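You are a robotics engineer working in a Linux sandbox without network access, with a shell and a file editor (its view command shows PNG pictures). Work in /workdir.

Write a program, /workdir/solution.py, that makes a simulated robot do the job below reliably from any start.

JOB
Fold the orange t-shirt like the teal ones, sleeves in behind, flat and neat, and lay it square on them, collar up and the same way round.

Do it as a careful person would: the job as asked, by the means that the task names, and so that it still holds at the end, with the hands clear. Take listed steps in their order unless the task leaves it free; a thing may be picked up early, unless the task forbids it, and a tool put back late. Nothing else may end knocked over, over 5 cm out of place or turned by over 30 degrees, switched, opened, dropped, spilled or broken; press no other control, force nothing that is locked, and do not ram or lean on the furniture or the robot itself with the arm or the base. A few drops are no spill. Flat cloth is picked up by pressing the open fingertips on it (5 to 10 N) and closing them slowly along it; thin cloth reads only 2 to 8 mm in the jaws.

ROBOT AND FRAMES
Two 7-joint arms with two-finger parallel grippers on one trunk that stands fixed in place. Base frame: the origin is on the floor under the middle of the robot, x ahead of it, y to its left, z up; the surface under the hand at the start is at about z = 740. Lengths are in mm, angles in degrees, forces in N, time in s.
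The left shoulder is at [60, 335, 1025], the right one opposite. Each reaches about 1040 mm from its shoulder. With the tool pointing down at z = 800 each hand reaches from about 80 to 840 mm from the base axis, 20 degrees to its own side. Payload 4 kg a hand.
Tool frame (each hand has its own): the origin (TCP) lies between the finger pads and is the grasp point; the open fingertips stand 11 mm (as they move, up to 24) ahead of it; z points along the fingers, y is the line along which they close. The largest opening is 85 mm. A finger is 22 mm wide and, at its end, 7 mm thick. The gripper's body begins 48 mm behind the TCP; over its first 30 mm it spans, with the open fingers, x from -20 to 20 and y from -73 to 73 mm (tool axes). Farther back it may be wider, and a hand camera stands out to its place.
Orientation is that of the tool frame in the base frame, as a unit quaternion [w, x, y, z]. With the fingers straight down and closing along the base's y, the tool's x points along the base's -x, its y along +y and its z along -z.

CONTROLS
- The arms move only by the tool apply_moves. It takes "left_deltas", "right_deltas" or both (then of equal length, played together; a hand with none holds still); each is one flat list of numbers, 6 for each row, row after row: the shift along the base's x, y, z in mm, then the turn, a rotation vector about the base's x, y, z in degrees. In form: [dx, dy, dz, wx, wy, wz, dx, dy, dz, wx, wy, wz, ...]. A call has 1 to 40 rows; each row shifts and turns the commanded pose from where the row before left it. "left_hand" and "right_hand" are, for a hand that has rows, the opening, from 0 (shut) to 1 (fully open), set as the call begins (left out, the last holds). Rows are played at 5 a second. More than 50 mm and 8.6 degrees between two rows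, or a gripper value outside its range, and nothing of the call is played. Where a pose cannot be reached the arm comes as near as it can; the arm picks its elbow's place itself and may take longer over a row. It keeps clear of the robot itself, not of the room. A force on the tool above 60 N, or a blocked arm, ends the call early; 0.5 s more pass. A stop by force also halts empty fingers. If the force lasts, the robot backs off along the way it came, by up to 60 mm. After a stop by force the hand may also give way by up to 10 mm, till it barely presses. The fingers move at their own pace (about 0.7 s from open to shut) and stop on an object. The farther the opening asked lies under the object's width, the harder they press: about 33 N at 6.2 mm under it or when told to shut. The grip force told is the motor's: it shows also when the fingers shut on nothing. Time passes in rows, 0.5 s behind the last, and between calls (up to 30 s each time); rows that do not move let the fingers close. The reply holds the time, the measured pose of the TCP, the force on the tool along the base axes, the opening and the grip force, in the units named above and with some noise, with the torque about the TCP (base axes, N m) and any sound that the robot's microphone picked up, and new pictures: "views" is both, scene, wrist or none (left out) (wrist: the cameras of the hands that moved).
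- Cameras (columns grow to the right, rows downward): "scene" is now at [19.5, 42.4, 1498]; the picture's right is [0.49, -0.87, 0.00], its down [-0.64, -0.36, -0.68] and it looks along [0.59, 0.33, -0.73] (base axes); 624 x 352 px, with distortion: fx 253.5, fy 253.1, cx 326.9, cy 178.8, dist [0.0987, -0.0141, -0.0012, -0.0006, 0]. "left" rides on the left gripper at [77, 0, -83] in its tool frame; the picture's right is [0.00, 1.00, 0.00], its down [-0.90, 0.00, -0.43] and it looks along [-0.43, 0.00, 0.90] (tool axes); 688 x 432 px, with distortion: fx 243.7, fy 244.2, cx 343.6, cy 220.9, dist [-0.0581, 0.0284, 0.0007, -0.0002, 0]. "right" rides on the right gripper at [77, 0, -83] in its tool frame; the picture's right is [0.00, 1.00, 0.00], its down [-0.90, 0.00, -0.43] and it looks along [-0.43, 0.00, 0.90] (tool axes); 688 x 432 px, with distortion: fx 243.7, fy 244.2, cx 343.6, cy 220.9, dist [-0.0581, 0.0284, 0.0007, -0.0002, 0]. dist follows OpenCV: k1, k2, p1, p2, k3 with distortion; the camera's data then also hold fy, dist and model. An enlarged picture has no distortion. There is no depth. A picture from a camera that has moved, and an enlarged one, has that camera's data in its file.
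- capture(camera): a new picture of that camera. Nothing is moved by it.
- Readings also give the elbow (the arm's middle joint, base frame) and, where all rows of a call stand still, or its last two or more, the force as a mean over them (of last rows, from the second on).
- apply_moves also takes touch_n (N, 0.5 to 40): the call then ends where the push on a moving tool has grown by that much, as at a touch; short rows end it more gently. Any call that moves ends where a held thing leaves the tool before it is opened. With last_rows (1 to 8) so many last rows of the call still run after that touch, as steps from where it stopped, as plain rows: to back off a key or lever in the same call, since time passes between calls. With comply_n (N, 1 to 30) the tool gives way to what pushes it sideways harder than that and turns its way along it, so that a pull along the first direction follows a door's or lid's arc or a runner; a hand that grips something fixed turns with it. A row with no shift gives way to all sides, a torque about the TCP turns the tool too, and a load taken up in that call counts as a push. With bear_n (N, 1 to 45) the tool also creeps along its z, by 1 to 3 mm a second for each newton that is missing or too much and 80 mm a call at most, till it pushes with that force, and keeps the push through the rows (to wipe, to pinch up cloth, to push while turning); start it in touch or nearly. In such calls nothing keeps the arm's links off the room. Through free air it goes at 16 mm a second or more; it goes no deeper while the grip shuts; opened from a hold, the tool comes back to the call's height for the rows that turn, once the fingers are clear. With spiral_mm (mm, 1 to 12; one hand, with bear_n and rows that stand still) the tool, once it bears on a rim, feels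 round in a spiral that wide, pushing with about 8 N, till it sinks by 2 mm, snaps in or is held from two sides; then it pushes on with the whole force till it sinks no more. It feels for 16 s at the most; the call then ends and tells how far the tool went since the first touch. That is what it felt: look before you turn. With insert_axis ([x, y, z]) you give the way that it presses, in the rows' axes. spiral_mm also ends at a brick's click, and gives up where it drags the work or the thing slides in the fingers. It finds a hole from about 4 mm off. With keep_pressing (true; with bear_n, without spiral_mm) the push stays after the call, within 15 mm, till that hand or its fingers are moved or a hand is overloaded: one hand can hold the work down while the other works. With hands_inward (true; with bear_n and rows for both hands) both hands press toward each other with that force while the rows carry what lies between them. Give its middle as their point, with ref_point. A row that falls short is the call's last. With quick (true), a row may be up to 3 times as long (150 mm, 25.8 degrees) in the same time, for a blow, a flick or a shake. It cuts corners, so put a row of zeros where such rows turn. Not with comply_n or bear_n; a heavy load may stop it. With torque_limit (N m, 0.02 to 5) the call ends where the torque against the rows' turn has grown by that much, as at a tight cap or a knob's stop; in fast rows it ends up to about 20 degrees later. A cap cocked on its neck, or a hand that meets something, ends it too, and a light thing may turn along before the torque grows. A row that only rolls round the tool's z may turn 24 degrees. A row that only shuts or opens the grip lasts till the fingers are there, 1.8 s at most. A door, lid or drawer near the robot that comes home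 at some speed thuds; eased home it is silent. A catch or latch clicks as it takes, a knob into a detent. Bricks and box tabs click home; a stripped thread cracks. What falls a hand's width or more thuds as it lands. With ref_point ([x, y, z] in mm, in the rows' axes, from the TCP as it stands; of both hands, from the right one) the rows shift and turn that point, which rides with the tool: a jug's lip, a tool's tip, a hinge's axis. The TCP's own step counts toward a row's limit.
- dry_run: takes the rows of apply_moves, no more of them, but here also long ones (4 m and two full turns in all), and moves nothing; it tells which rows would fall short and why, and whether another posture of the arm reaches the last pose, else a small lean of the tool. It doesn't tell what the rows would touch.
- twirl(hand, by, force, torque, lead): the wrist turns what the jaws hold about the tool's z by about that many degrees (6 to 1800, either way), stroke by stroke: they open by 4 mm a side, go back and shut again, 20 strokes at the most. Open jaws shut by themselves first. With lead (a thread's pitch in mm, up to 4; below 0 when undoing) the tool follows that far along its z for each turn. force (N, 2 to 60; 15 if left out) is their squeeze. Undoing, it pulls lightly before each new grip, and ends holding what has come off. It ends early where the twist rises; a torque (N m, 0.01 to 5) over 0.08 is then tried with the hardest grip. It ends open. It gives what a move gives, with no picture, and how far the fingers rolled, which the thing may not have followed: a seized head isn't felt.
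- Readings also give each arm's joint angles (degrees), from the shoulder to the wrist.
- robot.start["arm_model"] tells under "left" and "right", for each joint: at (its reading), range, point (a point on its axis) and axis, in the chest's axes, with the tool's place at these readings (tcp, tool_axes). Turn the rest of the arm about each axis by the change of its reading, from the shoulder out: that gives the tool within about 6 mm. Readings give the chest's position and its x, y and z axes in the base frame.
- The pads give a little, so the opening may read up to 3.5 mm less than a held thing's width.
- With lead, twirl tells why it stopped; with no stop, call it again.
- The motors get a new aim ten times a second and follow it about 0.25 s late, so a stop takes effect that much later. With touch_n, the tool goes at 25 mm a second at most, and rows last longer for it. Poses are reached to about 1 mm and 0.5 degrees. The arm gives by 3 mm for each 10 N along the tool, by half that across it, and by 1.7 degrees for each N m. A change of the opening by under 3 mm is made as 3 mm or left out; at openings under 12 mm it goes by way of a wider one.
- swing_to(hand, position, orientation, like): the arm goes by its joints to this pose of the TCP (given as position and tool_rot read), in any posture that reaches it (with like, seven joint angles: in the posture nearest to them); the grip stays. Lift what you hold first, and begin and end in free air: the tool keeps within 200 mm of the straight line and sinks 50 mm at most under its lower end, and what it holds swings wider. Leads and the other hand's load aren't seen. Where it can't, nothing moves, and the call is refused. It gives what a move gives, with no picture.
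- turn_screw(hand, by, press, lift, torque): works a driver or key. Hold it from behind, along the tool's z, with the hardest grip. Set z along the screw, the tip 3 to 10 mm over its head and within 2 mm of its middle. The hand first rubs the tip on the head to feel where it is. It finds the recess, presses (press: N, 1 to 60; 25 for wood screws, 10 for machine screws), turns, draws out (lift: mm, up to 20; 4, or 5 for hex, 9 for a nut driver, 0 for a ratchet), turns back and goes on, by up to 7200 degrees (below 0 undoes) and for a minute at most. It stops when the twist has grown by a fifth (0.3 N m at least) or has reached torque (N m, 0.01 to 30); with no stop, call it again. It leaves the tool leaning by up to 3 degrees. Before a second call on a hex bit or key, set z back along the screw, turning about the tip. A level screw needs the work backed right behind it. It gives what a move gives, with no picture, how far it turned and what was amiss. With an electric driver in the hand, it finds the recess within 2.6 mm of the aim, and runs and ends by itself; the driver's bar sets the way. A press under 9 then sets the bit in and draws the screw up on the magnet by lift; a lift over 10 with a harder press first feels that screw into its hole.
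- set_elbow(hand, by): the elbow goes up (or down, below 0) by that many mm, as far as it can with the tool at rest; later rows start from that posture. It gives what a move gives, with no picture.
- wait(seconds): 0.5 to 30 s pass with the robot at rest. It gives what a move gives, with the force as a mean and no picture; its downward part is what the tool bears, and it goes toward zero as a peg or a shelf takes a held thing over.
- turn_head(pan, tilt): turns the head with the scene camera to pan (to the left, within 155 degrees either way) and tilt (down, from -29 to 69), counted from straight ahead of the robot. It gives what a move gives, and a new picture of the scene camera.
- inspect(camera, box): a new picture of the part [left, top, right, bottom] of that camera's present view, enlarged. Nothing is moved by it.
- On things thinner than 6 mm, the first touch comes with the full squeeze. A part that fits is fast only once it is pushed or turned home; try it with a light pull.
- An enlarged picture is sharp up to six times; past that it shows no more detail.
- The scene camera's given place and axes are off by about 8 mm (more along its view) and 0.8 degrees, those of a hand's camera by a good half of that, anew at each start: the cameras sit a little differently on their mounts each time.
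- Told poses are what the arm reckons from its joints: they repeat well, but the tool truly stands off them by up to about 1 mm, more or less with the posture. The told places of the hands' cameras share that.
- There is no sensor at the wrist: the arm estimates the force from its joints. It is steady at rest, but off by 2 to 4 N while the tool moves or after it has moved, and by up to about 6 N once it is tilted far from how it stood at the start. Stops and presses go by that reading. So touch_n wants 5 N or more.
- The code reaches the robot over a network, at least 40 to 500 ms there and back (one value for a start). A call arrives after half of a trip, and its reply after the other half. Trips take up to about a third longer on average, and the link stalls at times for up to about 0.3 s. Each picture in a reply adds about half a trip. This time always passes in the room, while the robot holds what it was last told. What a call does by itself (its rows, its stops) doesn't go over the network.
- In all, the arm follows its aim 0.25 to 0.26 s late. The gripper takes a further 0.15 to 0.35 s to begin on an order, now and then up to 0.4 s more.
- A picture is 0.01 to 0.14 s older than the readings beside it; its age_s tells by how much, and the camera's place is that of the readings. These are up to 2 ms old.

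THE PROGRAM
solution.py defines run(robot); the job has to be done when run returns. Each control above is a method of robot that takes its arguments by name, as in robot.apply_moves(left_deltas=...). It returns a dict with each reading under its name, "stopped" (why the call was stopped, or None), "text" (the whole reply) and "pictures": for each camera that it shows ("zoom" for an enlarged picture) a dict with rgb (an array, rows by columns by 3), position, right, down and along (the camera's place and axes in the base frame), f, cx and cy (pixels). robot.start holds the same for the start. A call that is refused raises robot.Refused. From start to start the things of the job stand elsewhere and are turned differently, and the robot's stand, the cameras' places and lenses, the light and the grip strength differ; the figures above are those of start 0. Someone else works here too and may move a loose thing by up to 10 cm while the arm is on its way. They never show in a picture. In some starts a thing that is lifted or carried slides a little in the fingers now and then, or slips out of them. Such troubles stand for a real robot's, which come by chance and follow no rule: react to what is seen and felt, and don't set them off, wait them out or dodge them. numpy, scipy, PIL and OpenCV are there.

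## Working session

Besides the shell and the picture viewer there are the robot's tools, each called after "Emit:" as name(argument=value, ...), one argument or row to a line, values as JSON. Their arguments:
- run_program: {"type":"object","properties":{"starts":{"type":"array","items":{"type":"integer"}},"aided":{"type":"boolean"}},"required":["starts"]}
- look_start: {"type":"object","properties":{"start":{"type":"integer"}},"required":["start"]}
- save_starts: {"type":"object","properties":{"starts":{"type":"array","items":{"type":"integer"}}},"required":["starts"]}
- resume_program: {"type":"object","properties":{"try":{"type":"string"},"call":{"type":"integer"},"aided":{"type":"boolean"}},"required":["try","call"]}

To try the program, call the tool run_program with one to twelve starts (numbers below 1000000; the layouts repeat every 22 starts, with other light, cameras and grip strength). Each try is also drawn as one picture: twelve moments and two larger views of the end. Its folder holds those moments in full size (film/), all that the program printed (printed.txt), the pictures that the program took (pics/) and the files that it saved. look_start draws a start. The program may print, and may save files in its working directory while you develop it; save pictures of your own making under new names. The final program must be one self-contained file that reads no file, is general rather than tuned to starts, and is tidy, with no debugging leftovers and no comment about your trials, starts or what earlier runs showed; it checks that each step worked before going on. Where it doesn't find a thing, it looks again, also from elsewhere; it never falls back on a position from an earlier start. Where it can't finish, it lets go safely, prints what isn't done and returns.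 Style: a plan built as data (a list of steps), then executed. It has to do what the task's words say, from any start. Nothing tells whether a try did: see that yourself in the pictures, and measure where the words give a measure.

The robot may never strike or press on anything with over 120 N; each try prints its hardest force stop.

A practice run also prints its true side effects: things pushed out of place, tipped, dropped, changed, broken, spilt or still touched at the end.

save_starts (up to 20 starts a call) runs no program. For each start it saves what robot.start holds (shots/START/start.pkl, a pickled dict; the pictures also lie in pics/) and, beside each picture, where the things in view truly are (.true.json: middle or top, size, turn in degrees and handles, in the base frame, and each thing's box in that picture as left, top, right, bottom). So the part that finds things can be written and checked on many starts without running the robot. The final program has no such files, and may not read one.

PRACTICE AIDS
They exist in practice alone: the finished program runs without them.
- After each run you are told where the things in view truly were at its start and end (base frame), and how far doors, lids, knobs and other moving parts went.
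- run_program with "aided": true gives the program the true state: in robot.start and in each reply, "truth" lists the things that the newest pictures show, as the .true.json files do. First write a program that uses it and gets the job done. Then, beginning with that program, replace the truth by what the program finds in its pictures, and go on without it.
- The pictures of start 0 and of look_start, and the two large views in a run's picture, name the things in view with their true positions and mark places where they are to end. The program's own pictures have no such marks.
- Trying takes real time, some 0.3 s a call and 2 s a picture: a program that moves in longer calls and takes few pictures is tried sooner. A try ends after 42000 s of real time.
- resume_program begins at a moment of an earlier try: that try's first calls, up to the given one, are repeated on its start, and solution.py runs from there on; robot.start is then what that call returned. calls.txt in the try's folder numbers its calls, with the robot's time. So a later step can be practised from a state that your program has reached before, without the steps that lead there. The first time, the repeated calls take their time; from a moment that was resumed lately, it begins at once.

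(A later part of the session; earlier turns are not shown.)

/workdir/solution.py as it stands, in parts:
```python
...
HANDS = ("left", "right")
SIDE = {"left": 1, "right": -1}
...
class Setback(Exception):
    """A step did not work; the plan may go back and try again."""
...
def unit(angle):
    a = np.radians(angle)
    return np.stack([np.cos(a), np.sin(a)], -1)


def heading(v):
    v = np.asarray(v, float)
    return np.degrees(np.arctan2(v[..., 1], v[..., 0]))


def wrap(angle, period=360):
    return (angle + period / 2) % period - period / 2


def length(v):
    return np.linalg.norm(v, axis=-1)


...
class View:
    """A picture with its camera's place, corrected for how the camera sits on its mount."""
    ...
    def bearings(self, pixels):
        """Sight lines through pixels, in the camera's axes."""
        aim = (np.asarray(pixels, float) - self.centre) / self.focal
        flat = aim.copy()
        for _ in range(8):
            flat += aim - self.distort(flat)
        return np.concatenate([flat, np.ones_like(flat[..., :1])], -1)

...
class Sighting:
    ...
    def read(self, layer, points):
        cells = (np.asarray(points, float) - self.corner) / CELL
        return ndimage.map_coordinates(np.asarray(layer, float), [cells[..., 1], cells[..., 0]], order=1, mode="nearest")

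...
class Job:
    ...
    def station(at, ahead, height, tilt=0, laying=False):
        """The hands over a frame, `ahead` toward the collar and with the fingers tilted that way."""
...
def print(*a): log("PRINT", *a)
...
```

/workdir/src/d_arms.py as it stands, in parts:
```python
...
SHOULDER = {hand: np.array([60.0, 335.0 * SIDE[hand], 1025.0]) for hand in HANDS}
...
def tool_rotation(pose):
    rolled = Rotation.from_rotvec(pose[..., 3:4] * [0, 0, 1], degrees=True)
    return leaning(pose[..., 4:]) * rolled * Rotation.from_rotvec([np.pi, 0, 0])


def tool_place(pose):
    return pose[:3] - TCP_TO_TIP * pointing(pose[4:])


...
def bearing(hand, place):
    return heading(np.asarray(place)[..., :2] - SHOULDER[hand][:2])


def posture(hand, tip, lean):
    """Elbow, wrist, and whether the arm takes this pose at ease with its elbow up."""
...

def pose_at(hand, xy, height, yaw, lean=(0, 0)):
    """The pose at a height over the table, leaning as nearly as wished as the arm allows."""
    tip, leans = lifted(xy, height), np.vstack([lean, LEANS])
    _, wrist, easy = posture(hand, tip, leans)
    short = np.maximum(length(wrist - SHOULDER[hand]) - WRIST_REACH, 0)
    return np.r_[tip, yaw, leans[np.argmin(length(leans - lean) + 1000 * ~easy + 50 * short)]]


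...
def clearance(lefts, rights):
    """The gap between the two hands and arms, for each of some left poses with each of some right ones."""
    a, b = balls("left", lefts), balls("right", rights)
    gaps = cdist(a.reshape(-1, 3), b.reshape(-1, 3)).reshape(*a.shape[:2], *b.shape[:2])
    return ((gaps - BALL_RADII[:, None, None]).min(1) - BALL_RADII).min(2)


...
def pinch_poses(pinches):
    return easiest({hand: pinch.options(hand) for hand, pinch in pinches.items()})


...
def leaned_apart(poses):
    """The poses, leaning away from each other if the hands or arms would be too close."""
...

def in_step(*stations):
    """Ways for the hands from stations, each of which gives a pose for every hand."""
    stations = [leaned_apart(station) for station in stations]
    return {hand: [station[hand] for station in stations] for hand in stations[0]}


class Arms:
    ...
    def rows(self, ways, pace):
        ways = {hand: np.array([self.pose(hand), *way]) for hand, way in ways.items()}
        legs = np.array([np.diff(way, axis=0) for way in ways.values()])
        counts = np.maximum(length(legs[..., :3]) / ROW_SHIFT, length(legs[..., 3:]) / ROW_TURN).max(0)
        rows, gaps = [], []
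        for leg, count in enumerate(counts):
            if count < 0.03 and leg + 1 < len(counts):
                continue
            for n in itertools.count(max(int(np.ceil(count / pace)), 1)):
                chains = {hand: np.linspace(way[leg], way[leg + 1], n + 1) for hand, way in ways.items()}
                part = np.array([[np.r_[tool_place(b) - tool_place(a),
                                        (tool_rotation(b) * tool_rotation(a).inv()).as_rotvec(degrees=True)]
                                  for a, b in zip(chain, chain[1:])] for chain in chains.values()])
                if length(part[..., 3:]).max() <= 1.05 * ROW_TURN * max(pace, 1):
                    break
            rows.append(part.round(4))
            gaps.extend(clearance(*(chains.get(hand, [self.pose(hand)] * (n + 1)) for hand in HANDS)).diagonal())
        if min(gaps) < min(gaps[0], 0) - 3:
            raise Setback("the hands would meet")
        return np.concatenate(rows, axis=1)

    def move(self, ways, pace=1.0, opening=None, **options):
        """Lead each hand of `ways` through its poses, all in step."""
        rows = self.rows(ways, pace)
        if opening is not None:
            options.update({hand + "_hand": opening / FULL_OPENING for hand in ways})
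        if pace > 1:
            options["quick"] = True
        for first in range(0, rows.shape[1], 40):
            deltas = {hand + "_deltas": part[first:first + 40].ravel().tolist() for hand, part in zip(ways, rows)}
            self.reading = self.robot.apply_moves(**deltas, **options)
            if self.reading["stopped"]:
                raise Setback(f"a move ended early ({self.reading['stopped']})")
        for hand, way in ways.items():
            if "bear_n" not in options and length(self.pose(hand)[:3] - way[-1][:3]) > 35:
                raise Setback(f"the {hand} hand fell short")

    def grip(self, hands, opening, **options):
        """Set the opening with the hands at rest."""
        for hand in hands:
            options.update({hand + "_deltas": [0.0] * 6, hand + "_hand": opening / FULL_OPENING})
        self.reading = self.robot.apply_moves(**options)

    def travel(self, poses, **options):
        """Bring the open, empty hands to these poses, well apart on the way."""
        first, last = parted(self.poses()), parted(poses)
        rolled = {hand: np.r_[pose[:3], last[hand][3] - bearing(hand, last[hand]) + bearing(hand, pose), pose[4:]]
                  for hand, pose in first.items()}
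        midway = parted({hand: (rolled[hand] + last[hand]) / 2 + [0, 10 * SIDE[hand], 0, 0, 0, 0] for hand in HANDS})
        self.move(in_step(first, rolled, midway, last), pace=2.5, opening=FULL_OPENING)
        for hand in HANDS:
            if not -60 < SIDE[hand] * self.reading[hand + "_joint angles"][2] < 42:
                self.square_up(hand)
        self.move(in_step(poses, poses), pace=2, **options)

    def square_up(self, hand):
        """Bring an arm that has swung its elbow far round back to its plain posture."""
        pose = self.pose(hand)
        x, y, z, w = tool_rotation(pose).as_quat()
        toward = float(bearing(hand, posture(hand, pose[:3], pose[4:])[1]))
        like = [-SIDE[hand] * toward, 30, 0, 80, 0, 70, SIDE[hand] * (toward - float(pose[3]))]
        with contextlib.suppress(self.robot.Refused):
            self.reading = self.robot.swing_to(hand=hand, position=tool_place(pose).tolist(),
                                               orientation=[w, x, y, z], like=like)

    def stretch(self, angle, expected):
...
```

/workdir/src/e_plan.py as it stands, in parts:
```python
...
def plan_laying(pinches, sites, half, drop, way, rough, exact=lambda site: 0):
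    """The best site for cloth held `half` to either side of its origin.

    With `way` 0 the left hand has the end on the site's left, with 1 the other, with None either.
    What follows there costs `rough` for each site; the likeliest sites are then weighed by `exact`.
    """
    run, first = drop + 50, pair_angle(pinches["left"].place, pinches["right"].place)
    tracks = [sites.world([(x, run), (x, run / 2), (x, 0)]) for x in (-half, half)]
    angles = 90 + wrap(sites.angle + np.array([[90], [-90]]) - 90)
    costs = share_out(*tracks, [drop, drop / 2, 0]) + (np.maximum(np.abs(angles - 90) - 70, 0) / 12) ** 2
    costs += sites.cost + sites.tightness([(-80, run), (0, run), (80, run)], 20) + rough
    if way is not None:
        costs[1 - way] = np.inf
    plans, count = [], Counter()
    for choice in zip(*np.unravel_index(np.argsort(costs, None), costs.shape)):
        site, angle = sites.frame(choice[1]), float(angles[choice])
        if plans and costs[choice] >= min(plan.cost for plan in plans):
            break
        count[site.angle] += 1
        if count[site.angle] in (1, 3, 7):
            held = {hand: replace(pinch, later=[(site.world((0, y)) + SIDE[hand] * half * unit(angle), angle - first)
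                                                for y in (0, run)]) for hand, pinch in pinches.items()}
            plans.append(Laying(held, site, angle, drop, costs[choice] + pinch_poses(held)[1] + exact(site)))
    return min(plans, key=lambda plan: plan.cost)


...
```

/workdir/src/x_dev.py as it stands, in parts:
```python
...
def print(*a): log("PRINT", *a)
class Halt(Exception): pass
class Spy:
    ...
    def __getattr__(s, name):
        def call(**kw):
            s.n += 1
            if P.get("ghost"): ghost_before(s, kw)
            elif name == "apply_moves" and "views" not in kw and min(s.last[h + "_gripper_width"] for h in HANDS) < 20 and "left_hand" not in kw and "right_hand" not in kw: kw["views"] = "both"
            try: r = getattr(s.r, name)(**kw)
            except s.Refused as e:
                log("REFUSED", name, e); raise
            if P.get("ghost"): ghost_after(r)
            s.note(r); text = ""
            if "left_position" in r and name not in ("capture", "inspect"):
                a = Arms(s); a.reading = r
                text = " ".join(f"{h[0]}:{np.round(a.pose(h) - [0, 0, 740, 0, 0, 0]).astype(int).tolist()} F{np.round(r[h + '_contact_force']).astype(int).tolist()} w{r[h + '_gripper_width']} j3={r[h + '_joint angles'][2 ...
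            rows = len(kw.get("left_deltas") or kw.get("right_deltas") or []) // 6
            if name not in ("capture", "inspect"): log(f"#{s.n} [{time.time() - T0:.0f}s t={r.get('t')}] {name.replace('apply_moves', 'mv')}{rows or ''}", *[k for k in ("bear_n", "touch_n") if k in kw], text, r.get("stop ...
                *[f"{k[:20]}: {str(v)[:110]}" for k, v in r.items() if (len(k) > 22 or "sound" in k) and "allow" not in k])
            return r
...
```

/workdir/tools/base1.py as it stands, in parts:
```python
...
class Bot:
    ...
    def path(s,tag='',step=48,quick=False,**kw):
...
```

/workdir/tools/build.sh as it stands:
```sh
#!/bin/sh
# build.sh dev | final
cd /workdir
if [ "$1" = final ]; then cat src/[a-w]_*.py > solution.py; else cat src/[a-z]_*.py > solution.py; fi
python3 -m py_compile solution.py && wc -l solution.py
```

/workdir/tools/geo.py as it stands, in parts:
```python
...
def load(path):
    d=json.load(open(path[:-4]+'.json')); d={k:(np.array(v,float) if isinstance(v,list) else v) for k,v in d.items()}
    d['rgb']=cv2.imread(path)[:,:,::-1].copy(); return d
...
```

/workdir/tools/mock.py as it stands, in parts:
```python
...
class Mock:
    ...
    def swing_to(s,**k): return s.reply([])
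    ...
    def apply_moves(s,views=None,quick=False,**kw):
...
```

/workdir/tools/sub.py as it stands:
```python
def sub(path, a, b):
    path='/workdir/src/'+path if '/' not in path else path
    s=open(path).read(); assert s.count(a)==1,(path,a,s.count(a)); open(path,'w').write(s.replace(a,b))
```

View /workdir/view/a.png

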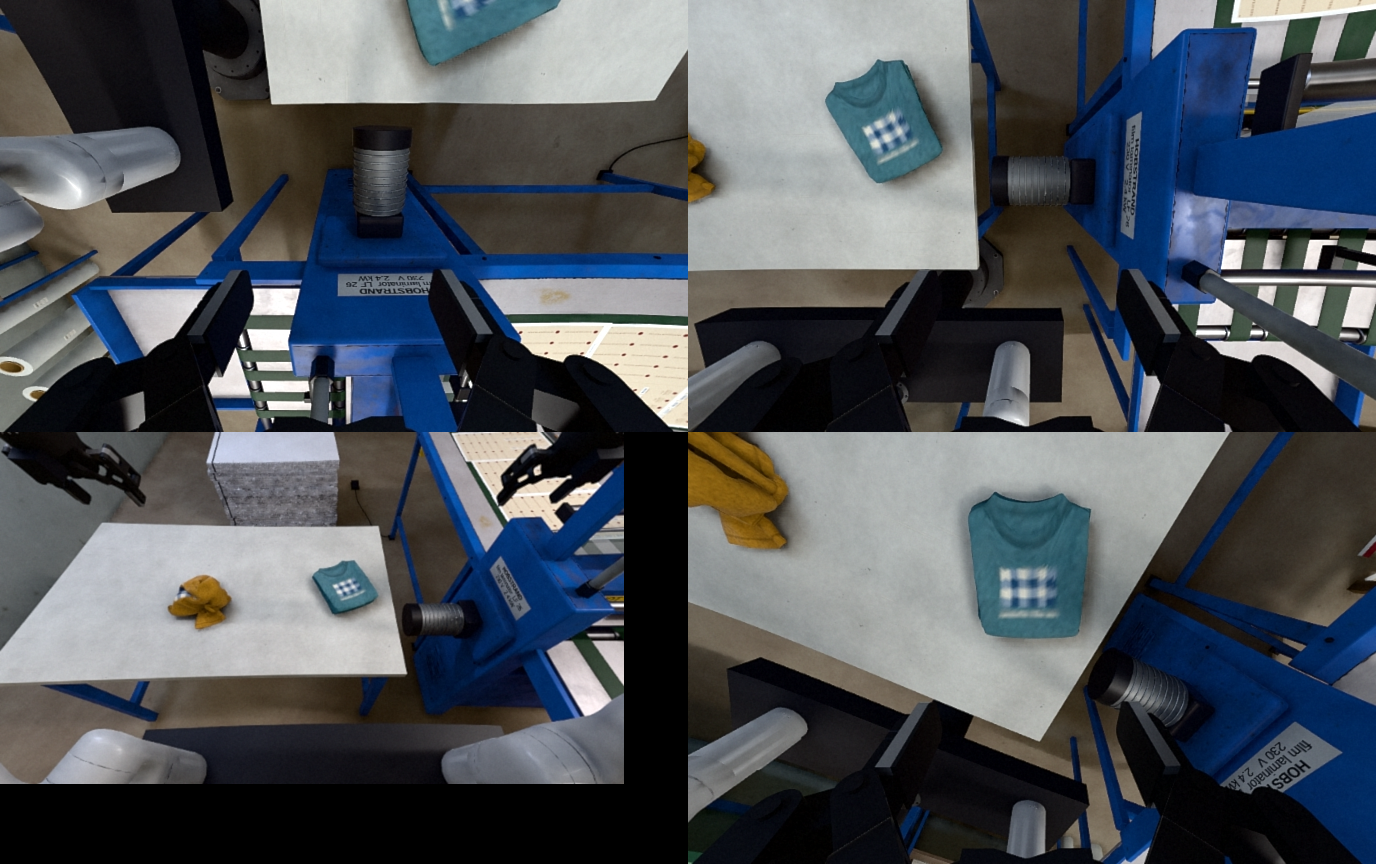

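```bash
cd /workdir && cat > /tmp/t.py <<'EOF'
import sys,types,json,cv2,numpy as np
S=types.ModuleType('S'); sys.modules['S']=S; exec(open('/workdir/solution.py').read(),S.__dict__)
def V(n):
    d='runs/015_start0/pics/'+n; p=json.load(open(d+'.json')); p['rgb']=cv2.imread(d+'.png'); return S.View('right',p,np.zeros(6))
a,b=V('001_right'),V('002_right')
for name,pa,pb in (('box near',(290,345),(480,303)),('box far',(520,345),(497,30)),('post',(391,355),(508,195)),('rod',(323,365),(505,272))):
    A=np.zeros((3,3));B=np.zeros(3)
    for v,p in((a,pa),(b,pb)):
        r=v.bearings(p)@v.axes; r/=np.linalg.norm(r); M=np.eye(3)-np.outer(r,r); A+=M; B+=M@v.position
    print(name,np.linalg.solve(A,B).round())
EOF
python3 /tmp/t.py; for k in 3 9 16; do echo == $k; grep -A22 "== fold_onto" runs/015_start$k/log.txt | grep -v "^LOOK" | cut -c1-250; done
```

```text
box near [ 349. -570.  992.]
box far [ 674. -546. 1011.]
post [ 499. -588.  995.]
rod [ 400. -589. 1009.]
== 3
== fold_onto_pile
#81 [447s t=169.4] mv8 l:[381,350,300,3,0,0] F[2,0,0] w84.8 j3=-17 r:[573,-609,330,-28,0,0] F[1,1,2] w85.1 j3=10 
#82 [449s t=171.2] mv2 l:[380,350,300,3,0,0] F[1,0,0] w84.8 j3=-17 r:[570,-614,330,-28,0,0] F[1,2,2] w85.1 j3=10 
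pinch cost 0.1
#85 [456s t=174.8] mv8 l:[502,-112,125,-15,27,-8] F[0,1,-2] w84.8 j3=-11 r:[784,-191,126,-15,8,4] F[-1,0,2] w85.1 j3=6 
#86 [463s t=176.7] mv3 l:[591,-136,90,-15,27,-7] F[0,0,-2] w84.8 j3=-13 r:[694,-164,88,-15,-4,1] F[0,0,1] w85.1 j3=6 
drift orange [0. 0.] 0.0
#87 [466s t=178.4] mv2 l:[591,-136,90,-15,27,-7] F[2,0,-2] w50.1 j3=-14 r:[695,-165,90,-15,-4,1] F[-1,1,1] w50.4 j3=6 
#88 [467s t=179.2] mv1 l:[591,-136,90,-15,27,-7] F[1,0,-2] w50.1 j3=-14 r:[695,-165,90,-15,-4,1] F[-1,1,2] w50.4 j3=6 
#89 [469s t=180.6] mv1 l:[591,-137,90,-15,27,-7] F[0,1,-1] w4.5 j3=-13 r:[695,-165,90,-15,-4,1] F[-1,0,2] w4.5 j3=6 
#90 [474s t=182.5] mv7 l:[591,-137,285,-15,33,-7] F[-1,-1,-1] w4.5 j3=-18 r:[695,-165,281,-15,4,4] F[1,2,1] w4.5 j3=6 
#91 [487s t=186.9] mv18 l:[709,-498,286,-66,52,-64] F[0,0,0] w4.5 j3=12 r:[753,-595,292,-66,20,0] F[-1,0,3] w4.5 j3=10 
drift teal [0. 0.] 0.0
#92 [496s t=191.2] mv17 l:[512,-591,66,-73,36,-60] F[2,0,0] w4.5 j3=27 r:[543,-693,59,-73,17,12] F[-1,1,1] w4.5 j3=4 
#93 [499s t=192.6] mv1 l:[512,-591,66,-73,36,-60] F[1,0,-1] w30.0 j3=27 
#94 [500s t=193.7] mv2 l:[496,-566,123,-73,36,-60] F[1,0,-2] w30.0 j3=33 
#95 [503s t=194.8] mv3 r:[553,-719,59,-73,17,12] F[-1,0,2] w4.5 j3=4 
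#96 [504s t=196.0] mv1 r:[554,-719,60,-73,17,12] F[0,0,2] w30.0 j3=4 
#97 [506s t=196.9] mv2 r:[545,-725,135,-73,17,11] F[0,0,0] w30.0 j3=6 
#98 [516s t=202.0] mv16 l:[380,350,300,3,0,0] F[1,1,-2] w85.1 j3=-18 r:[571,-627,345,24,0,-4] F[-1,0,2] w85.1 j3=-19 
#99 [518s t=203.0] mv2 l:[380,350,300,3,0,0] F[1,-1,-1] w85.1 j3=-18 r:[571,-631,344,23,0,-4] F[-1,1,4] w85.1 j3=-19 
== 9
== fold_onto_pile
#80 [559s t=190.8] mv4 l:[380,350,300,3,0,0] F[-1,-1,0] w85.2 j3=-18 r:[563,-418,332,-9,0,0] F[1,0,-1] w85.2 j3=6 
#81 [561s t=192.8] mv2 l:[380,351,300,3,0,0] F[-1,0,0] w85.2 j3=-18 r:[561,-417,329,-9,0,0] F[0,0,-1] w85.2 j3=6 
pinch cost 2.1
#84 [569s t=197.8] mv9 l:[459,107,125,-30,10,-6] F[0,-1,0] w85.2 j3=-27 r:[711,-37,125,-35,0,12] F[0,0,-1] w85.2 j3=32 
#85 [577s t=199.9] mv3 l:[537,61,89,-30,10,-6] F[0,-1,0] w85.2 j3=-23 r:[631,8,90,-35,-12,12] F[1,0,0] w85.2 j3=32 
drift orange [0. 0.] 0.0
#86 [582s t=201.8] mv2 l:[538,62,90,-29,10,-6] F[0,-1,0] w50.4 j3=-23 r:[632,8,91,-35,-13,9] F[1,0,1] w49.9 j3=32 
#87 [584s t=203.0] mv2 l:[538,61,90,-30,11,-6] F[-1,-2,1] w50.4 j3=-23 r:[631,9,89,-35,-13,9] F[0,0,0] w49.9 j3=32 
#88 [589s t=204.8] mv1 l:[538,61,90,-30,11,-6] F[-1,-2,1] w4.5 j3=-23 r:[631,9,90,-35,-13,9] F[0,0,0] w4.5 j3=32 
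#89 [599s t=207.3] mv8 l:[539,62,282,-30,16,-12] F[-1,0,0] w4.5 j3=-31 r:[632,8,282,-35,0,18] F[0,1,-1] w4.5 j3=34 
#90 [621s t=213.0] mv23 l:[761,-445,291,-118,48,-64] F[0,-1,-1] w4.5 j3=-42 r:[712,-541,285,-123,12,8] F[2,0,0] w4.5 j3=45 
drift teal [0. 0.] 0.0
#91 [634s t=218.8] mv18 l:[560,-340,58,-117,12,-20] F[-1,-1,1] w4.5 j3=-38 r:[509,-435,55,-123,16,8] F[1,0,1] w4.5 j3=40 
#92 [638s t=221.2] mv1 l:[560,-339,57,-117,12,-20] F[-1,-1,0] w30.0 j3=-38 r:[509,-435,55,-123,16,8] F[1,0,1] w30.0 j3=40 
#93 [641s t=222.5] mv2 l:[554,-330,133,-118,16,-20] F[0,0,0] w30.0 j3=-37 r:[501,-439,131,-123,16,8] F[0,0,0] w30.0 j3=49 
#94 [651s t=226.2] mv12 l:[379,350,300,3,0,0] F[1,0,-1] w85.2 j3=18 r:[568,-404,345,-28,0,0] F[1,-2,0] w84.7 j3=-5 
#95 [654s t=227.3] mv2 l:[381,350,300,2,-1,1] F[1,1,0] w85.2 j3=17 r:[568,-405,345,-27,0,0] F[0,-1,0] w84.7 j3=-5 
#98 [666s t=230.9] mv4 l:[475,380,437,0,15,0] F[0,0,0] w85.2 j3=20 r:[477,-379,437,0,15,0] F[0,1,1] w84.7 j3=-14 
#99 [672s t=232.9] mv2 l:[476,380,436,0,15,0] F[0,0,0] w85.2 j3=20 r:[475,-380,437,0,15,0] F[0,0,0] w84.7 j3=-14 
PRINT Done: the shirt lies folded on the pile.
== 16
== fold_onto_pile
#80 [445s t=173.6] mv8 l:[380,351,301,3,0,0] F[0,-1,0] w85.3 j3=28 r:[465,-703,330,-42,0,0] F[0,0,0] w85.3 j3=14 
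#81 [447s t=174.6] mv2 l:[380,349,300,3,0,0] F[1,0,1] w85.3 j3=28 r:[465,-702,330,-42,0,0] F[0,0,-1] w85.3 j3=14 
pinch cost 0.1
#84 [454s t=178.0] mv8 l:[503,-113,125,-15,27,-7] F[-2,-3,0] w85.3 j3=16 r:[782,-188,125,-15,8,4] F[0,0,-1] w85.3 j3=6 
#85 [458s t=179.9] mv3 l:[591,-138,90,-16,27,-7] F[-1,-2,-1] w85.3 j3=12 r:[696,-167,91,-15,-4,1] F[1,-1,-1] w85.3 j3=6 
drift orange [0. 0.] 0.0
#86 [463s t=181.8] mv2 l:[591,-138,91,-15,27,-7] F[-2,-1,0] w50.5 j3=12 r:[695,-166,90,-15,-4,1] F[0,0,-1] w50.5 j3=7 
#87 [466s t=182.9] mv2 l:[590,-137,90,-15,27,-7] F[-2,-2,0] w50.5 j3=12 r:[695,-166,90,-15,-4,1] F[-1,-1,-1] w50.5 j3=6 
#88 [470s t=184.7] mv1 l:[590,-137,90,-15,27,-7] F[-2,-2,0] w4.5 j3=12 r:[695,-166,90,-15,-4,1] F[-1,-1,-1] w4.5 j3=6 
#89 [476s t=187.7] mv8 l:[592,-138,284,-15,33,-8] F[0,0,0] w4.5 j3=14 r:[694,-166,281,-15,4,4] F[1,-1,-1] w4.5 j3=6 
#90 [492s t=192.1] mv18 l:[612,-563,259,-78,40,-68] F[0,-2,-6] w4.5 j3=-9 r:[635,-662,283,-78,4,-4] F[-1,1,-1] w4.5 j3=17 
drift teal [0. 0.] 0.0
#91 [499s t=196.4] mv16 l:[423,-629,89,-96,24,-64] F[2,2,-4] w4.5 j3=-2 r:[410,-736,58,-96,19,7] F[1,-1,-1] w4.5 j3=8 
#92 [502s t=197.8] mv1 l:[423,-629,88,-96,24,-64] F[2,2,-3] w29.9 j3=-2 
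#93 [504s t=199.1] mv3 l:[413,-602,147,-96,24,-64] F[0,2,-3] w29.9 j3=2 
#94 [506s t=200.7] mv5 r:[420,-801,58,-96,19,7] F[0,1,-2] w4.5 j3=10 
#95 [508s t=202.1] mv1 r:[421,-801,58,-96,19,7] F[0,1,-2] w29.9 j3=10 
#96 [510s t=203.1] mv2 r:[411,-804,134,-96,19,7] F[0,-1,-2] w29.9 j3=12 
#97 [517s t=208.6] mv16 l:[380,350,300,3,0,0] F[0,-2,0] w85.3 j3=5 r:[454,-744,344,9,0,0] F[1,1,0] w85.3 j3=-30 
#98 [520s t=210.4] mv2 l:[380,350,300,3,0,0] F[-1,-2,0] w85.3 j3=5 r:[456,-741,345,9,0,0] F[0,0,-1] w85.3 j3=-30 
```

```bash
cd /workdir && cat tools/sub.py && python3 - <<'EOF'
exec(open('tools/sub.py').read())
sub('d_arms.py','''        for hand in HANDS:
            if not -60 < SIDE[hand] * self.reading[hand + "_joint angles"][2] < 42:
                self.square_up(hand)
''','''        for hand in HANDS:
            self.square_up(hand)
''')
sub('d_arms.py','''        """Bring an arm that has swung its elbow far round back to its plain posture."""
        pose = self.pose(hand)
        x, y, z, w = tool_rotation(pose).as_quat()
        toward = float(bearing(hand, posture(hand, pose[:3], pose[4:])[1]))
        like = [-SIDE[hand] * toward, 30, 0, 80, 0, 70, SIDE[hand] * (toward - float(pose[3]))]
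        with contextlib.suppress(self.robot.Refused):
            self.reading = self.robot.swing_to(hand=hand, position=tool_place(pose).tolist(),
                                               orientation=[w, x, y, z], like=like)
''','''        """Bring an arm back to its plain posture if its elbow has wandered to one side."""
        pose = self.pose(hand)
        astray = length(posture(hand, pose[:3], pose[4:])[0] - self.reading[hand + "_elbow"])
        if astray > 60 or abs(self.reading[hand + "_joint angles"][2]) > 55:
            x, y, z, w = tool_rotation(pose).as_quat()
            with contextlib.suppress(self.robot.Refused):
                self.reading = self.robot.swing_to(hand=hand, position=tool_place(pose).tolist(),
                                                   orientation=[w, x, y, z], like=plain_joints(hand, pose).tolist())
''')
sub('d_arms.py','''def pose_at(hand, xy''','''def plain_joints(hand, pose):
    """The joint angles that give a pose with the elbow up."""
    elbow, wrist, _ = posture(hand, pose[:3], pose[4:])
    toward = bearing(hand, wrist)
    upper, fore = (heading([limb[2], limb[:2] @ unit(toward)]) for limb in (elbow - SHOULDER[hand], wrist - elbow))
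    forearm = Rotation.from_euler("ZY", [toward, fore], degrees=True)
    twist, bend, roll = (forearm.inv() * tool_rotation(pose)).as_euler("ZYZ", degrees=True)
    return np.array([-SIDE[hand] * toward, upper, 0, fore - upper, SIDE[hand] * twist, bend, SIDE[hand] * wrap(roll + 180)])


def pose_at(hand, xy''')
sub('d_arms.py','''def in_step(*stations):''','''def detoured(start, end, depth=2):
    """Stations after `start` up to `end`, leaning the hands apart in between where they would pass too close."""
    middle = {hand: (start[hand] + end[hand]) / 2 for hand in end}
    if len(end) < 2 or not depth or clearance([middle["left"]], [middle["right"]]).min() > 5:
        return [end]
    middle = leaned_apart(middle)
    return detoured(start, middle, depth - 1) + detoured(middle, end, depth - 1)


def in_step(*stations):''')
sub('d_arms.py','''        ways = {hand: np.array([self.pose(hand), *way]) for hand, way in ways.items()}
''','''        stations = [self.poses()]
        for poses in zip(*ways.values()):
            stations += detoured(stations[-1], dict(zip(ways, poses)))
        ways = {hand: np.array([station[hand] for station in stations]) for hand in ways}
''')
sub('d_arms.py','''            if self.reading["stopped"]:
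                raise Setback(f"a move ended early ({self.reading['stopped']})")
''','''            why = self.reading["stopped"]
            if why:
                self.back_off(dict(zip(ways, rows)), starts)
                raise Setback(f"a move ended early ({why})")
''')
sub('d_arms.py','''        rows = self.rows(ways, pace)
''','''        rows, starts = self.rows(ways, pace), self.poses()
''')
sub('d_arms.py','''    def grip(self, hands''','''    def back_off(self, rows, starts):
        """Undo the last three of the rows that were played before a stop."""
        played = 1 + np.argmin(sum(length(tool_place(starts[hand]) + np.cumsum(part[:, :3], 0) - tool_place(self.pose(hand)))
                                   for hand, part in rows.items()))
        self.reading = self.robot.apply_moves(**{
            hand + "_deltas": (np.repeat(part[:played][:-4:-1], 3, 0) / -3).ravel().tolist() for hand, part in rows.items()})

    def grip(self, hands''')
sub('x_dev.py''',''' j3={r[h + '_joint angles'][2]:.0f}"''',''' j3={r[h + '_joint angles'][2]:.0f} e{astray(a, h):.0f}"''')
sub('x_dev.py','''class Halt(''','''def astray(a, h):
    p = a.pose(h); w = posture(h, p[:3], p[4:])[1]
    return (np.array(a.reading[h + "_elbow"]) - SHOULDER[h])[:2] @ unit(bearing(h, w) - 90 * SIDE[h])
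class Halt(''')
EOF
sh tools/build.sh && python3 - <<'EOF'
import sys,types,pickle,numpy as np
S=types.ModuleType('S'); sys.modules['S']=S; exec(open('/workdir/solution.py').read(),S.__dict__)
sys.path.insert(0,'tools'); from ik import *
d=pickle.load(open('shots/0/start.pkl','rb'))
for h in S.HANDS:
  a=Arm(d['arm_model'][h])
  for p in ([500,100,800,30,20,-10],[380,350*S.SIDE[h],1040,0,0,0],[600,-100,900,-70,10,30]):
    p=np.array(p,float); q=S.plain_joints(h,p); x,Rm,P,A=a.fk(q); print(h,q,x-S.tool_place(p),np.degrees((R.from_matrix(Rm)*S.tool_rotation(p).inv()).magnitude()))
EOF
cat tools/mockall.sh
```

```text
def sub(path, a, b):
    path='/workdir/src/'+path if '/' not in path else path
    s=open(path).read(); assert s.count(a)==1,(path,a,s.count(a)); open(path,'w').write(s.replace(a,b))
1595 solution.py
left [ 28.6  31.5   0.  119.6   6.9   6.6 -65.3] [-0.9 -6.1 -0.1] 0.001044647423988128
left [ -2.7   2.    0.  101.2   0.   76.8   2.7] [ 0.4 -6.3  0.2] 0.006035336346149054
left [ 51.1  78.3   0.   -0.   29.6 116.7  28.9] [-33.8  34.6 -10.6] 0.0026833073504821904
right [ 56.4  51.8   0.   72.5  27.1  56.  -41.8] [-1.4  5.9 -0.1] 0.007573417801315111
right [ -2.7   2.    0.  101.2   0.   76.8   2.7] [0.3 6.4 0.1] 0.007811561371999937
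right [  8.1  34.4   0.   92.3 -40.9  45.8 -50.8] [-0.   6.1  0.2] 0.013622629292654306
#!/bin/sh
cd /workdir; export OMP_NUM_THREADS=1 OPENBLAS_NUM_THREADS=1
python3 tools/mock.py 0 1 2 3 4 5 6 7 8 9 10 > /tmp/m1.txt 2>&1 &
python3 tools/mock.py 11 12 13 14 15 16 17 18 19 20 21 > /tmp/m2.txt 2>&1; wait
cat /tmp/m1.txt /tmp/m2.txt | cut -c1-260
```

```bash
cd /workdir && python3 - <<'EOF'
exec(open('tools/sub.py').read())
sub('e_plan.py','''    plans, count = [], Counter()
''','''    plans, count, at_least = [], Counter(), 1.1 * pinch_poses(pinches)[1]
''')
sub('e_plan.py','''costs[choice] >= min(''','''costs[choice] + at_least >= min(''')
EOF
sh tools/build.sh && time sh tools/mockall.sh
```

```text
1595 solution.py
start 0 t 143.8 real 16 open hem first second onto_pile
start 1 t 141.0 real 41 open hem first second onto_pile
start 2 t 139.6 real 65 open hem first second onto_pile
start 3 t 147.4 real 88 open hem first second onto_pile
start 4 t 139.8 real 110 open hem first second onto_pile
start 5 t 140.2 real 133 open hem first second onto_pile
start 6 t 141.0 real 154 open hem first second onto_pile
start 7 t 141.2 real 174 open hem first second onto_pile
start 8 t 141.4 real 198 open hem first second onto_pile
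start 9 t 142.8 real 213 open hem first second onto_pile
start 10 t 136.4 real 232 open hem first second onto_pile
start 11 t 143.6 real 18 open hem first second onto_pile
start 12 t 140.6 real 40 open hem first second onto_pile
start 13 t 139.8 real 63 open hem first second onto_pile
start 14 t 139.6 real 86 open hem first second onto_pile
start 15 t 140.2 real 109 open hem first second onto_pile
start 16 t 147.6 real 132 open hem first second onto_pile
start 17 t 140.4 real 154 open hem first second onto_pile
start 18 t 140.8 real 169 open hem first second onto_pile
start 19 t 139.2 real 191 open hem first second onto_pile
start 20 t 143.2 real 208 open hem first second onto_pile
start 21 t 140.6 real 229 open hem first second onto_pile
real	3m52.745s
user	6m31.550s
sys	0m58.225s
```

Emit:
run_program(
  starts=[0,11,20,3,4,7,10,17],
  aided=true,
)

```text
start 0: the program ran to its end; ended at 269 s after 134 calls; force stops 0; side effects: none; picture: runs/016_start0/film.png
truly, at the start (base frame, mm): orange t-shirt middle [577.0, 426.0, 775.0], its own corners (two of the hem, then the upper outer ends) [[574.0, 380.0, 743.0], [588.0, 419.0, 741.0], [656.0, 458.0, 741.0], [472.0, 425.0, 741.0]], the middle of its top edge [572.0, 481.0, 746.0], 21% lying open; folded teal t-shirt middle [637.0, -76.0, 771.0], turned -66.0 degrees; folded teal t-shirt middle [644.0, -69.0, 750.0], turned -68.0 degrees
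truly, at the end (base frame, mm): orange t-shirt middle [577.0, 426.0, 775.0], its own corners (two of the hem, then the upper outer ends) [[574.0, 380.0, 743.0], [588.0, 419.0, 741.0], [656.0, 458.0, 741.0], [472.0, 425.0, 741.0]], the middle of its top edge [572.0, 481.0, 746.0], 21% lying open
t 268.5 real 756 open !(the hands would meet) ?shirt open hem first !(the hands would meet) ?shirt first !(the hands would meet) ?shirt first !(the hands would meet) ?shirt shake shake Halt('time cap')

start 11: the program ran to its end; ended at 282 s after 145 calls; force stops 0; side effects: none; picture: runs/016_start11/film.png
truly, at the start (base frame, mm): orange t-shirt middle [665.0, -389.0, 775.0], its own corners (two of the hem, then the upper outer ends) [[662.0, -343.0, 743.0], [654.0, -384.0, 741.0], [591.0, -432.0, 741.0], [769.0, -374.0, 741.0]], the middle of its top edge [677.0, -443.0, 746.0], 21% lying open; folded teal t-shirt middle [569.0, -14.0, 771.0], turned 114.0 degrees; folded teal t-shirt middle [561.0, -20.0, 750.0], turned 111.0 degrees
truly, at the end (base frame, mm): orange t-shirt middle [666.0, -388.0, 775.0], its own corners (two of the hem, then the upper outer ends) [[662.0, -343.0, 743.0], [654.0, -384.0, 741.0], [591.0, -432.0, 741.0], [769.0, -374.0, 741.0]], the middle of its top edge [678.0, -443.0, 746.0], 21% lying open
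t 281.6 real 855 open !(the hands would meet) ?shirt open hem first second onto_pile !(the hands would meet) ?shirt onto_pile !(the hands would meet) ?shirt onto_pile !(the hands would meet) ?shirt shake Halt('time cap')

start 20: the program ran to its end; ended at 300 s after 143 calls; force stops 0; side effects: none; picture: runs/016_start20/film.png
truly, at the start (base frame, mm): orange t-shirt middle [662.0, -381.0, 775.0], its own corners (two of the hem, then the upper outer ends) [[654.0, -336.0, 743.0], [650.0, -377.0, 741.0], [592.0, -431.0, 741.0], [764.0, -356.0, 741.0]], the middle of its top edge [679.0, -433.0, 746.0], 20% lying open; folded teal t-shirt middle [608.0, 85.0, 771.0], turned 88.0 degrees; folded teal t-shirt middle [598.0, 84.0, 750.0], turned 85.0 degrees
truly, at the end (base frame, mm): orange t-shirt middle [662.0, -381.0, 775.0], its own corners (two of the hem, then the upper outer ends) [[654.0, -336.0, 743.0], [650.0, -377.0, 741.0], [592.0, -431.0, 741.0], [764.0, -356.0, 741.0]], the middle of its top edge [679.0, -433.0, 746.0], 20% lying open
t 300.2 real 849 open !(the hands would meet) ?shirt open !(the hands would meet) ?shirt open !(the hands would meet) ?shirt shake open hem first second onto_pile

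start 3: the program ran to its end; ended at 212 s after 105 calls; force stops 0; side effects: none; picture: runs/016_start3/film.png
truly, at the start (base frame, mm): orange t-shirt middle [561.0, -367.0, 775.0], its own corners (two of the hem, then the upper outer ends) [[572.0, -412.0, 743.0], [574.0, -370.0, 741.0], [627.0, -313.0, 741.0], [461.0, -399.0, 741.0]], the middle of its top edge [540.0, -315.0, 746.0], 20% lying open; folded teal t-shirt middle [614.0, -637.0, 771.0], turned -67.0 degrees; folded teal t-shirt middle [621.0, -630.0, 750.0], turned -70.0 degrees
truly, at the end (base frame, mm): orange t-shirt middle [561.0, -367.0, 775.0], its own corners (two of the hem, then the upper outer ends) [[572.0, -412.0, 743.0], [574.0, -370.0, 741.0], [627.0, -313.0, 741.0], [461.0, -399.0, 741.0]], the middle of its top edge [540.0, -315.0, 746.0], 20% lying open
t 212.5 real 622 open hem first second onto_pile

start 4: the program ran to its end; ended at 200 s after 100 calls; force stops 0; side effects: none; picture: runs/016_start4/film.png
truly, at the start (base frame, mm): orange t-shirt middle [495.0, 115.0, 775.0], its own corners (two of the hem, then the upper outer ends) [[510.0, 71.0, 743.0], [508.0, 113.0, 741.0], [556.0, 175.0, 741.0], [399.0, 75.0, 741.0]], the middle of its top edge [470.0, 164.0, 746.0], 21% lying open; folded teal t-shirt middle [443.0, -260.0, 771.0], turned -100.0 degrees; folded teal t-shirt middle [453.0, -262.0, 750.0], turned -103.0 degrees
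truly, at the end (base frame, mm): orange t-shirt middle [485.0, -349.0, 782.0], its own corners (two of the hem, then the upper outer ends) [[551.0, -336.0, 777.0], [519.0, -378.0, 754.0], [511.0, -374.0, 741.0], [596.0, -231.0, 748.0]], the middle of its top edge [573.0, -371.0, 747.0], 28% lying open; folded teal t-shirt middle [443.0, -260.0, 771.0], turned -100.0 degrees
t 199.7 real 925 open hem first second onto_pile

start 7: the program ran to its end; ended at 219 s after 102 calls; force stops 0; side effects: none; picture: runs/016_start7/film.png
truly, at the start (base frame, mm): orange t-shirt middle [515.0, -30.0, 775.0], its own corners (two of the hem, then the upper outer ends) [[503.0, -74.0, 743.0], [524.0, -39.0, 741.0], [599.0, -14.0, 741.0], [412.0, -10.0, 741.0]], the middle of its top edge [521.0, 25.0, 746.0], 20% lying open; folded teal t-shirt middle [573.0, -489.0, 771.0], turned -87.0 degrees; folded teal t-shirt middle [584.0, -483.0, 750.0], turned -90.0 degrees
truly, at the end (base frame, mm): orange t-shirt middle [515.0, -32.0, 774.0], its own corners (two of the hem, then the upper outer ends) [[503.0, -74.0, 743.0], [524.0, -39.0, 741.0], [599.0, -14.0, 741.0], [412.0, -10.0, 741.0]], the middle of its top edge [521.0, 25.0, 747.0], 21% lying open
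t 218.5 real 718 open hem first second onto_pile

start 10: the program ran to its end; ended at 208 s after 101 calls; force stops 0; side effects: none; picture: runs/016_start10/film.png
truly, at the start (base frame, mm): orange t-shirt middle [537.0, -62.0, 775.0], its own corners (two of the hem, then the upper outer ends) [[523.0, -106.0, 743.0], [546.0, -71.0, 741.0], [621.0, -50.0, 741.0], [435.0, -37.0, 741.0]], the middle of its top edge [546.0, -7.0, 746.0], 20% lying open; folded teal t-shirt middle [457.0, -376.0, 771.0], turned -81.0 degrees; folded teal t-shirt middle [468.0, -364.0, 750.0], turned -83.0 degrees
truly, at the end (base frame, mm): orange t-shirt middle [537.0, -62.0, 775.0], its own corners (two of the hem, then the upper outer ends) [[523.0, -106.0, 743.0], [546.0, -71.0, 741.0], [621.0, -50.0, 741.0], [435.0, -37.0, 741.0]], the middle of its top edge [546.0, -7.0, 746.0], 20% lying open; folded teal t-shirt middle [457.0, -376.0, 771.0], turned -81.0 degrees; folded teal t-shirt middle [468.0, -364.0, 750.0], turned -83.0 degrees
t 208.1 real 612 open hem first second onto_pile

start 17: the program ran to its end; ended at 273 s after 122 calls; force stops 0; side effects: none; picture: runs/016_start17/film.png
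truly, at the start (base frame, mm): orange t-shirt middle [474.0, -55.0, 775.0], its own corners (two of the hem, then the upper outer ends) [[488.0, -99.0, 743.0], [487.0, -58.0, 741.0], [536.0, 4.0, 741.0], [377.0, -94.0, 741.0]], the middle of its top edge [450.0, -5.0, 746.0], 20% lying open; folded teal t-shirt middle [398.0, -464.0, 771.0], turned -83.0 degrees; folded teal t-shirt middle [409.0, -454.0, 750.0], turned -85.0 degrees
truly, at the end (base frame, mm): orange t-shirt middle [302.0, -529.0, 782.0], its own corners (two of the hem, then the upper outer ends) [[328.0, -541.0, 786.0], [389.0, -522.0, 785.0], [466.0, -552.0, 771.0], [324.0, -515.0, 783.0]], the middle of its top edge [375.0, -463.0, 795.0], 27% lying open; folded teal t-shirt middle [398.0, -464.0, 771.0], turned -83.0 degrees; folded teal t-shirt middle [409.0, -454.0, 750.0], turned -85.0 degrees
t 271.5 real 1155 open hem first second onto_pile shake shake Halt('time cap')
```

```bash
cd /workdir; for k in 0 11 20 3 4 7; do echo == $k; grep -B1 "swing_to" runs/016_start$k/log.txt | grep -v "^--" | sed -E 's/ F\[[^]]*\] w[0-9.]+//g; s/\[[0-9]+s /[/' | cut -c1-150; done; grep -H "REFUSED\|out of rea\|meets\|stopped\|limit" runs/016_start*/log.txt | cut -c1-420
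```

```text
== 0
#5 [t=12.5] mv3 l:[475,380,437,0,15,0] j3=-94 e-137 r:[476,-380,436,0,15,0] j3=28 e9 
#6 [t=17.5] swing_to l:[475,379,438,0,15,0] j3=-6 e-3 
#62 [t=131.2] mv11 l:[775,182,125,-15,23,-12] j3=-16 e-47 r:[398,271,126,-15,-8,20] j3=-25 e-65 
#63 [t=134.0] swing_to r:[398,271,126,-15,-8,20] j3=-1 e-7 
#78 [t=164.2] mv11 l:[776,182,126,-15,23,-12] j3=-20 e-57 r:[396,272,126,-15,-8,20] j3=-30 e-80 
#79 [t=167.3] swing_to r:[397,271,126,-15,-8,20] j3=-1 e-8 
#94 [t=198.8] mv11 l:[775,181,125,-15,23,-12] j3=-25 e-70 r:[398,271,126,-15,-8,20] j3=-29 e-75 
#95 [t=201.3] swing_to l:[776,181,125,-15,23,-12] j3=-1 e-6 
#96 [t=204.3] swing_to r:[398,271,125,-15,-8,20] j3=-1 e-6 
== 11
#5 [t=12.0] mv3 l:[476,379,437,0,15,0] j3=32 e10 r:[477,-380,437,0,15,0] j3=-95 e-145 
#6 [t=17.1] swing_to r:[477,-380,437,0,15,0] j3=-5 e-3 
#47 [t=91.3] mv10 l:[561,-244,125,0,20,-4] j3=26 e46 r:[560,-534,125,0,0,0] j3=-28 e-79 
#48 [t=93.3] swing_to r:[560,-534,126,0,0,0] j3=-0 e-3 
#77 [t=161.6] mv11 l:[586,-245,126,-99,0,-24] j3=-28 e-52 r:[494,-630,124,-104,0,0] j3=47 e125 
#78 [t=164.4] swing_to r:[494,-631,124,-104,0,0] j3=2 e0 
#91 [t=186.2] mv5 l:[380,351,300,3,0,0] j3=14 e3 r:[529,-39,329,32,0,0] j3=-40 e-76 
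#92 [t=188.8] swing_to r:[529,-39,328,33,0,0] j3=-1 e-4 
#109 [t=215.0] mv11 l:[331,-384,126,-25,16,-30] j3=-22 e-68 r:[609,-456,126,-15,6,6] j3=3 e5 
#110 [t=218.3] swing_to l:[331,-383,126,-25,16,-30] j3=0 e-5 
#132 [t=256.1] mv10 l:[380,350,300,3,0,0] j3=-2 e-1 r:[456,-204,151,122,0,0] j3=-48 e-118 
#133 [t=259.0] swing_to r:[456,-204,151,122,0,0] j3=-0 e-4 
#141 [t=277.8] mv12 l:[380,350,300,3,0,0] j3=-2 e-1 r:[269,-423,507,-21,12,-4] j3=22 e-105 
#142 [t=280.6] swing_to r:[269,-423,507,-21,12,-4] j3=2 e-4 
== 20
#5 [t=12.6] mv2 l:[476,380,436,0,15,0] j3=30 e11 r:[476,-380,437,0,15,0] j3=-95 e-145 
#6 [t=17.7] swing_to r:[476,-380,438,0,15,0] j3=-4 e-3 
#50 [t=92.5] mv9 l:[380,350,300,3,0,0] j3=-4 e-1 r:[713,-471,150,-99,0,0] j3=38 e62 
#51 [t=95.2] swing_to r:[712,-471,150,-99,0,0] j3=-1 e-5 
#59 [t=115.5] mv11 l:[380,350,299,3,0,0] j3=-4 e-2 r:[272,-405,523,-11,16,-1] j3=-11 e63 
#60 [t=117.6] swing_to r:[272,-405,524,-11,16,-1] j3=2 e-4 
#64 [t=126.6] mv14 l:[248,-410,145,41,-30,-30] j3=-36 e-75 r:[682,-444,141,-12,0,0] j3=-8 e-22 
#65 [t=129.3] swing_to l:[249,-410,145,41,-30,-29] j3=-2 e-8 
#91 [t=189.3] mv12 l:[380,350,300,3,0,0] j3=0 e-0 r:[350,-332,548,15,16,0] j3=-32 e69 
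#92 [t=192.5] swing_to r:[350,-332,548,15,16,0] j3=0 e2 
#110 [t=235.3] mv9 l:[392,-64,125,-75,0,0] j3=0 e-4 r:[484,-442,125,-75,0,0] j3=57 e148 
#111 [t=238.7] swing_to r:[485,-442,125,-75,0,0] j3=1 e-0 
== 3
#5 [t=11.8] mv2 l:[476,380,436,0,15,0] j3=28 e9 r:[476,-380,437,0,15,0] j3=-80 e-84 
#6 [t=16.1] swing_to r:[475,-380,436,0,15,0] j3=-8 e-4 
#38 [t=70.5] mv8 l:[660,86,126,0,0,0] j3=-27 e-62 r:[659,-204,126,0,0,0] j3=5 e10 
#39 [t=73.2] swing_to l:[660,86,126,0,0,-1] j3=-0 e-5 
#68 [t=143.8] mv10 l:[618,60,125,-105,0,0] j3=18 e38 r:[525,-323,125,75,0,0] j3=-37 e-102 
#69 [t=146.1] swing_to r:[525,-323,125,75,0,0] j3=-2 e-7 
#86 [t=172.6] mv8 l:[503,-111,125,-15,27,-8] j3=32 e87 r:[783,-188,125,-15,8,4] j3=8 e9 
#87 [t=175.4] swing_to l:[503,-111,126,-15,27,-7] j3=1 e-2 
== 4
#5 [t=9.6] mv2 l:[475,380,437,0,15,0] j3=120 e-5 r:[476,-380,437,0,15,0] j3=27 e8 
#6 [t=15.8] swing_to l:[475,380,437,0,15,0] j3=8 e2 
#67 [t=142.7] mv8 l:[599,314,125,60,0,0] j3=39 e101 r:[394,-19,126,61,0,0] j3=-12 e-35 
#68 [t=145.9] swing_to l:[599,314,125,60,0,0] j3=1 e-1 
== 7
#52 [t=116.5] mv8 l:[370,2,125,-15,0,0] j3=-34 e-92 r:[750,-89,125,-15,8,0] j3=0 e-3 
#53 [t=118.9] swing_to l:[369,3,125,-15,0,0] j3=-0 e-5 
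#67 [t=147.6] mv10 l:[473,113,125,-90,0,0] j3=3 e3 r:[464,-279,125,90,0,0] j3=-39 e-99 
#68 [t=151.1] swing_to r:[464,-280,125,91,1,0] j3=1 e-1 
#81 [t=174.5] mv8 l:[379,350,300,3,0,0] j3=32 e7 r:[529,-474,330,-16,0,0] j3=43 e77 
#82 [t=177.2] swing_to r:[528,-475,330,-17,0,0] j3=1 e-1 
#96 [t=209.7] mv13 l:[381,349,300,3,0,0] j3=16 e4 r:[528,-490,345,3,0,0] j3=-38 e-73 
#97 [t=212.4] swing_to r:[528,-490,345,3,0,0] j3=0 e-2 
```

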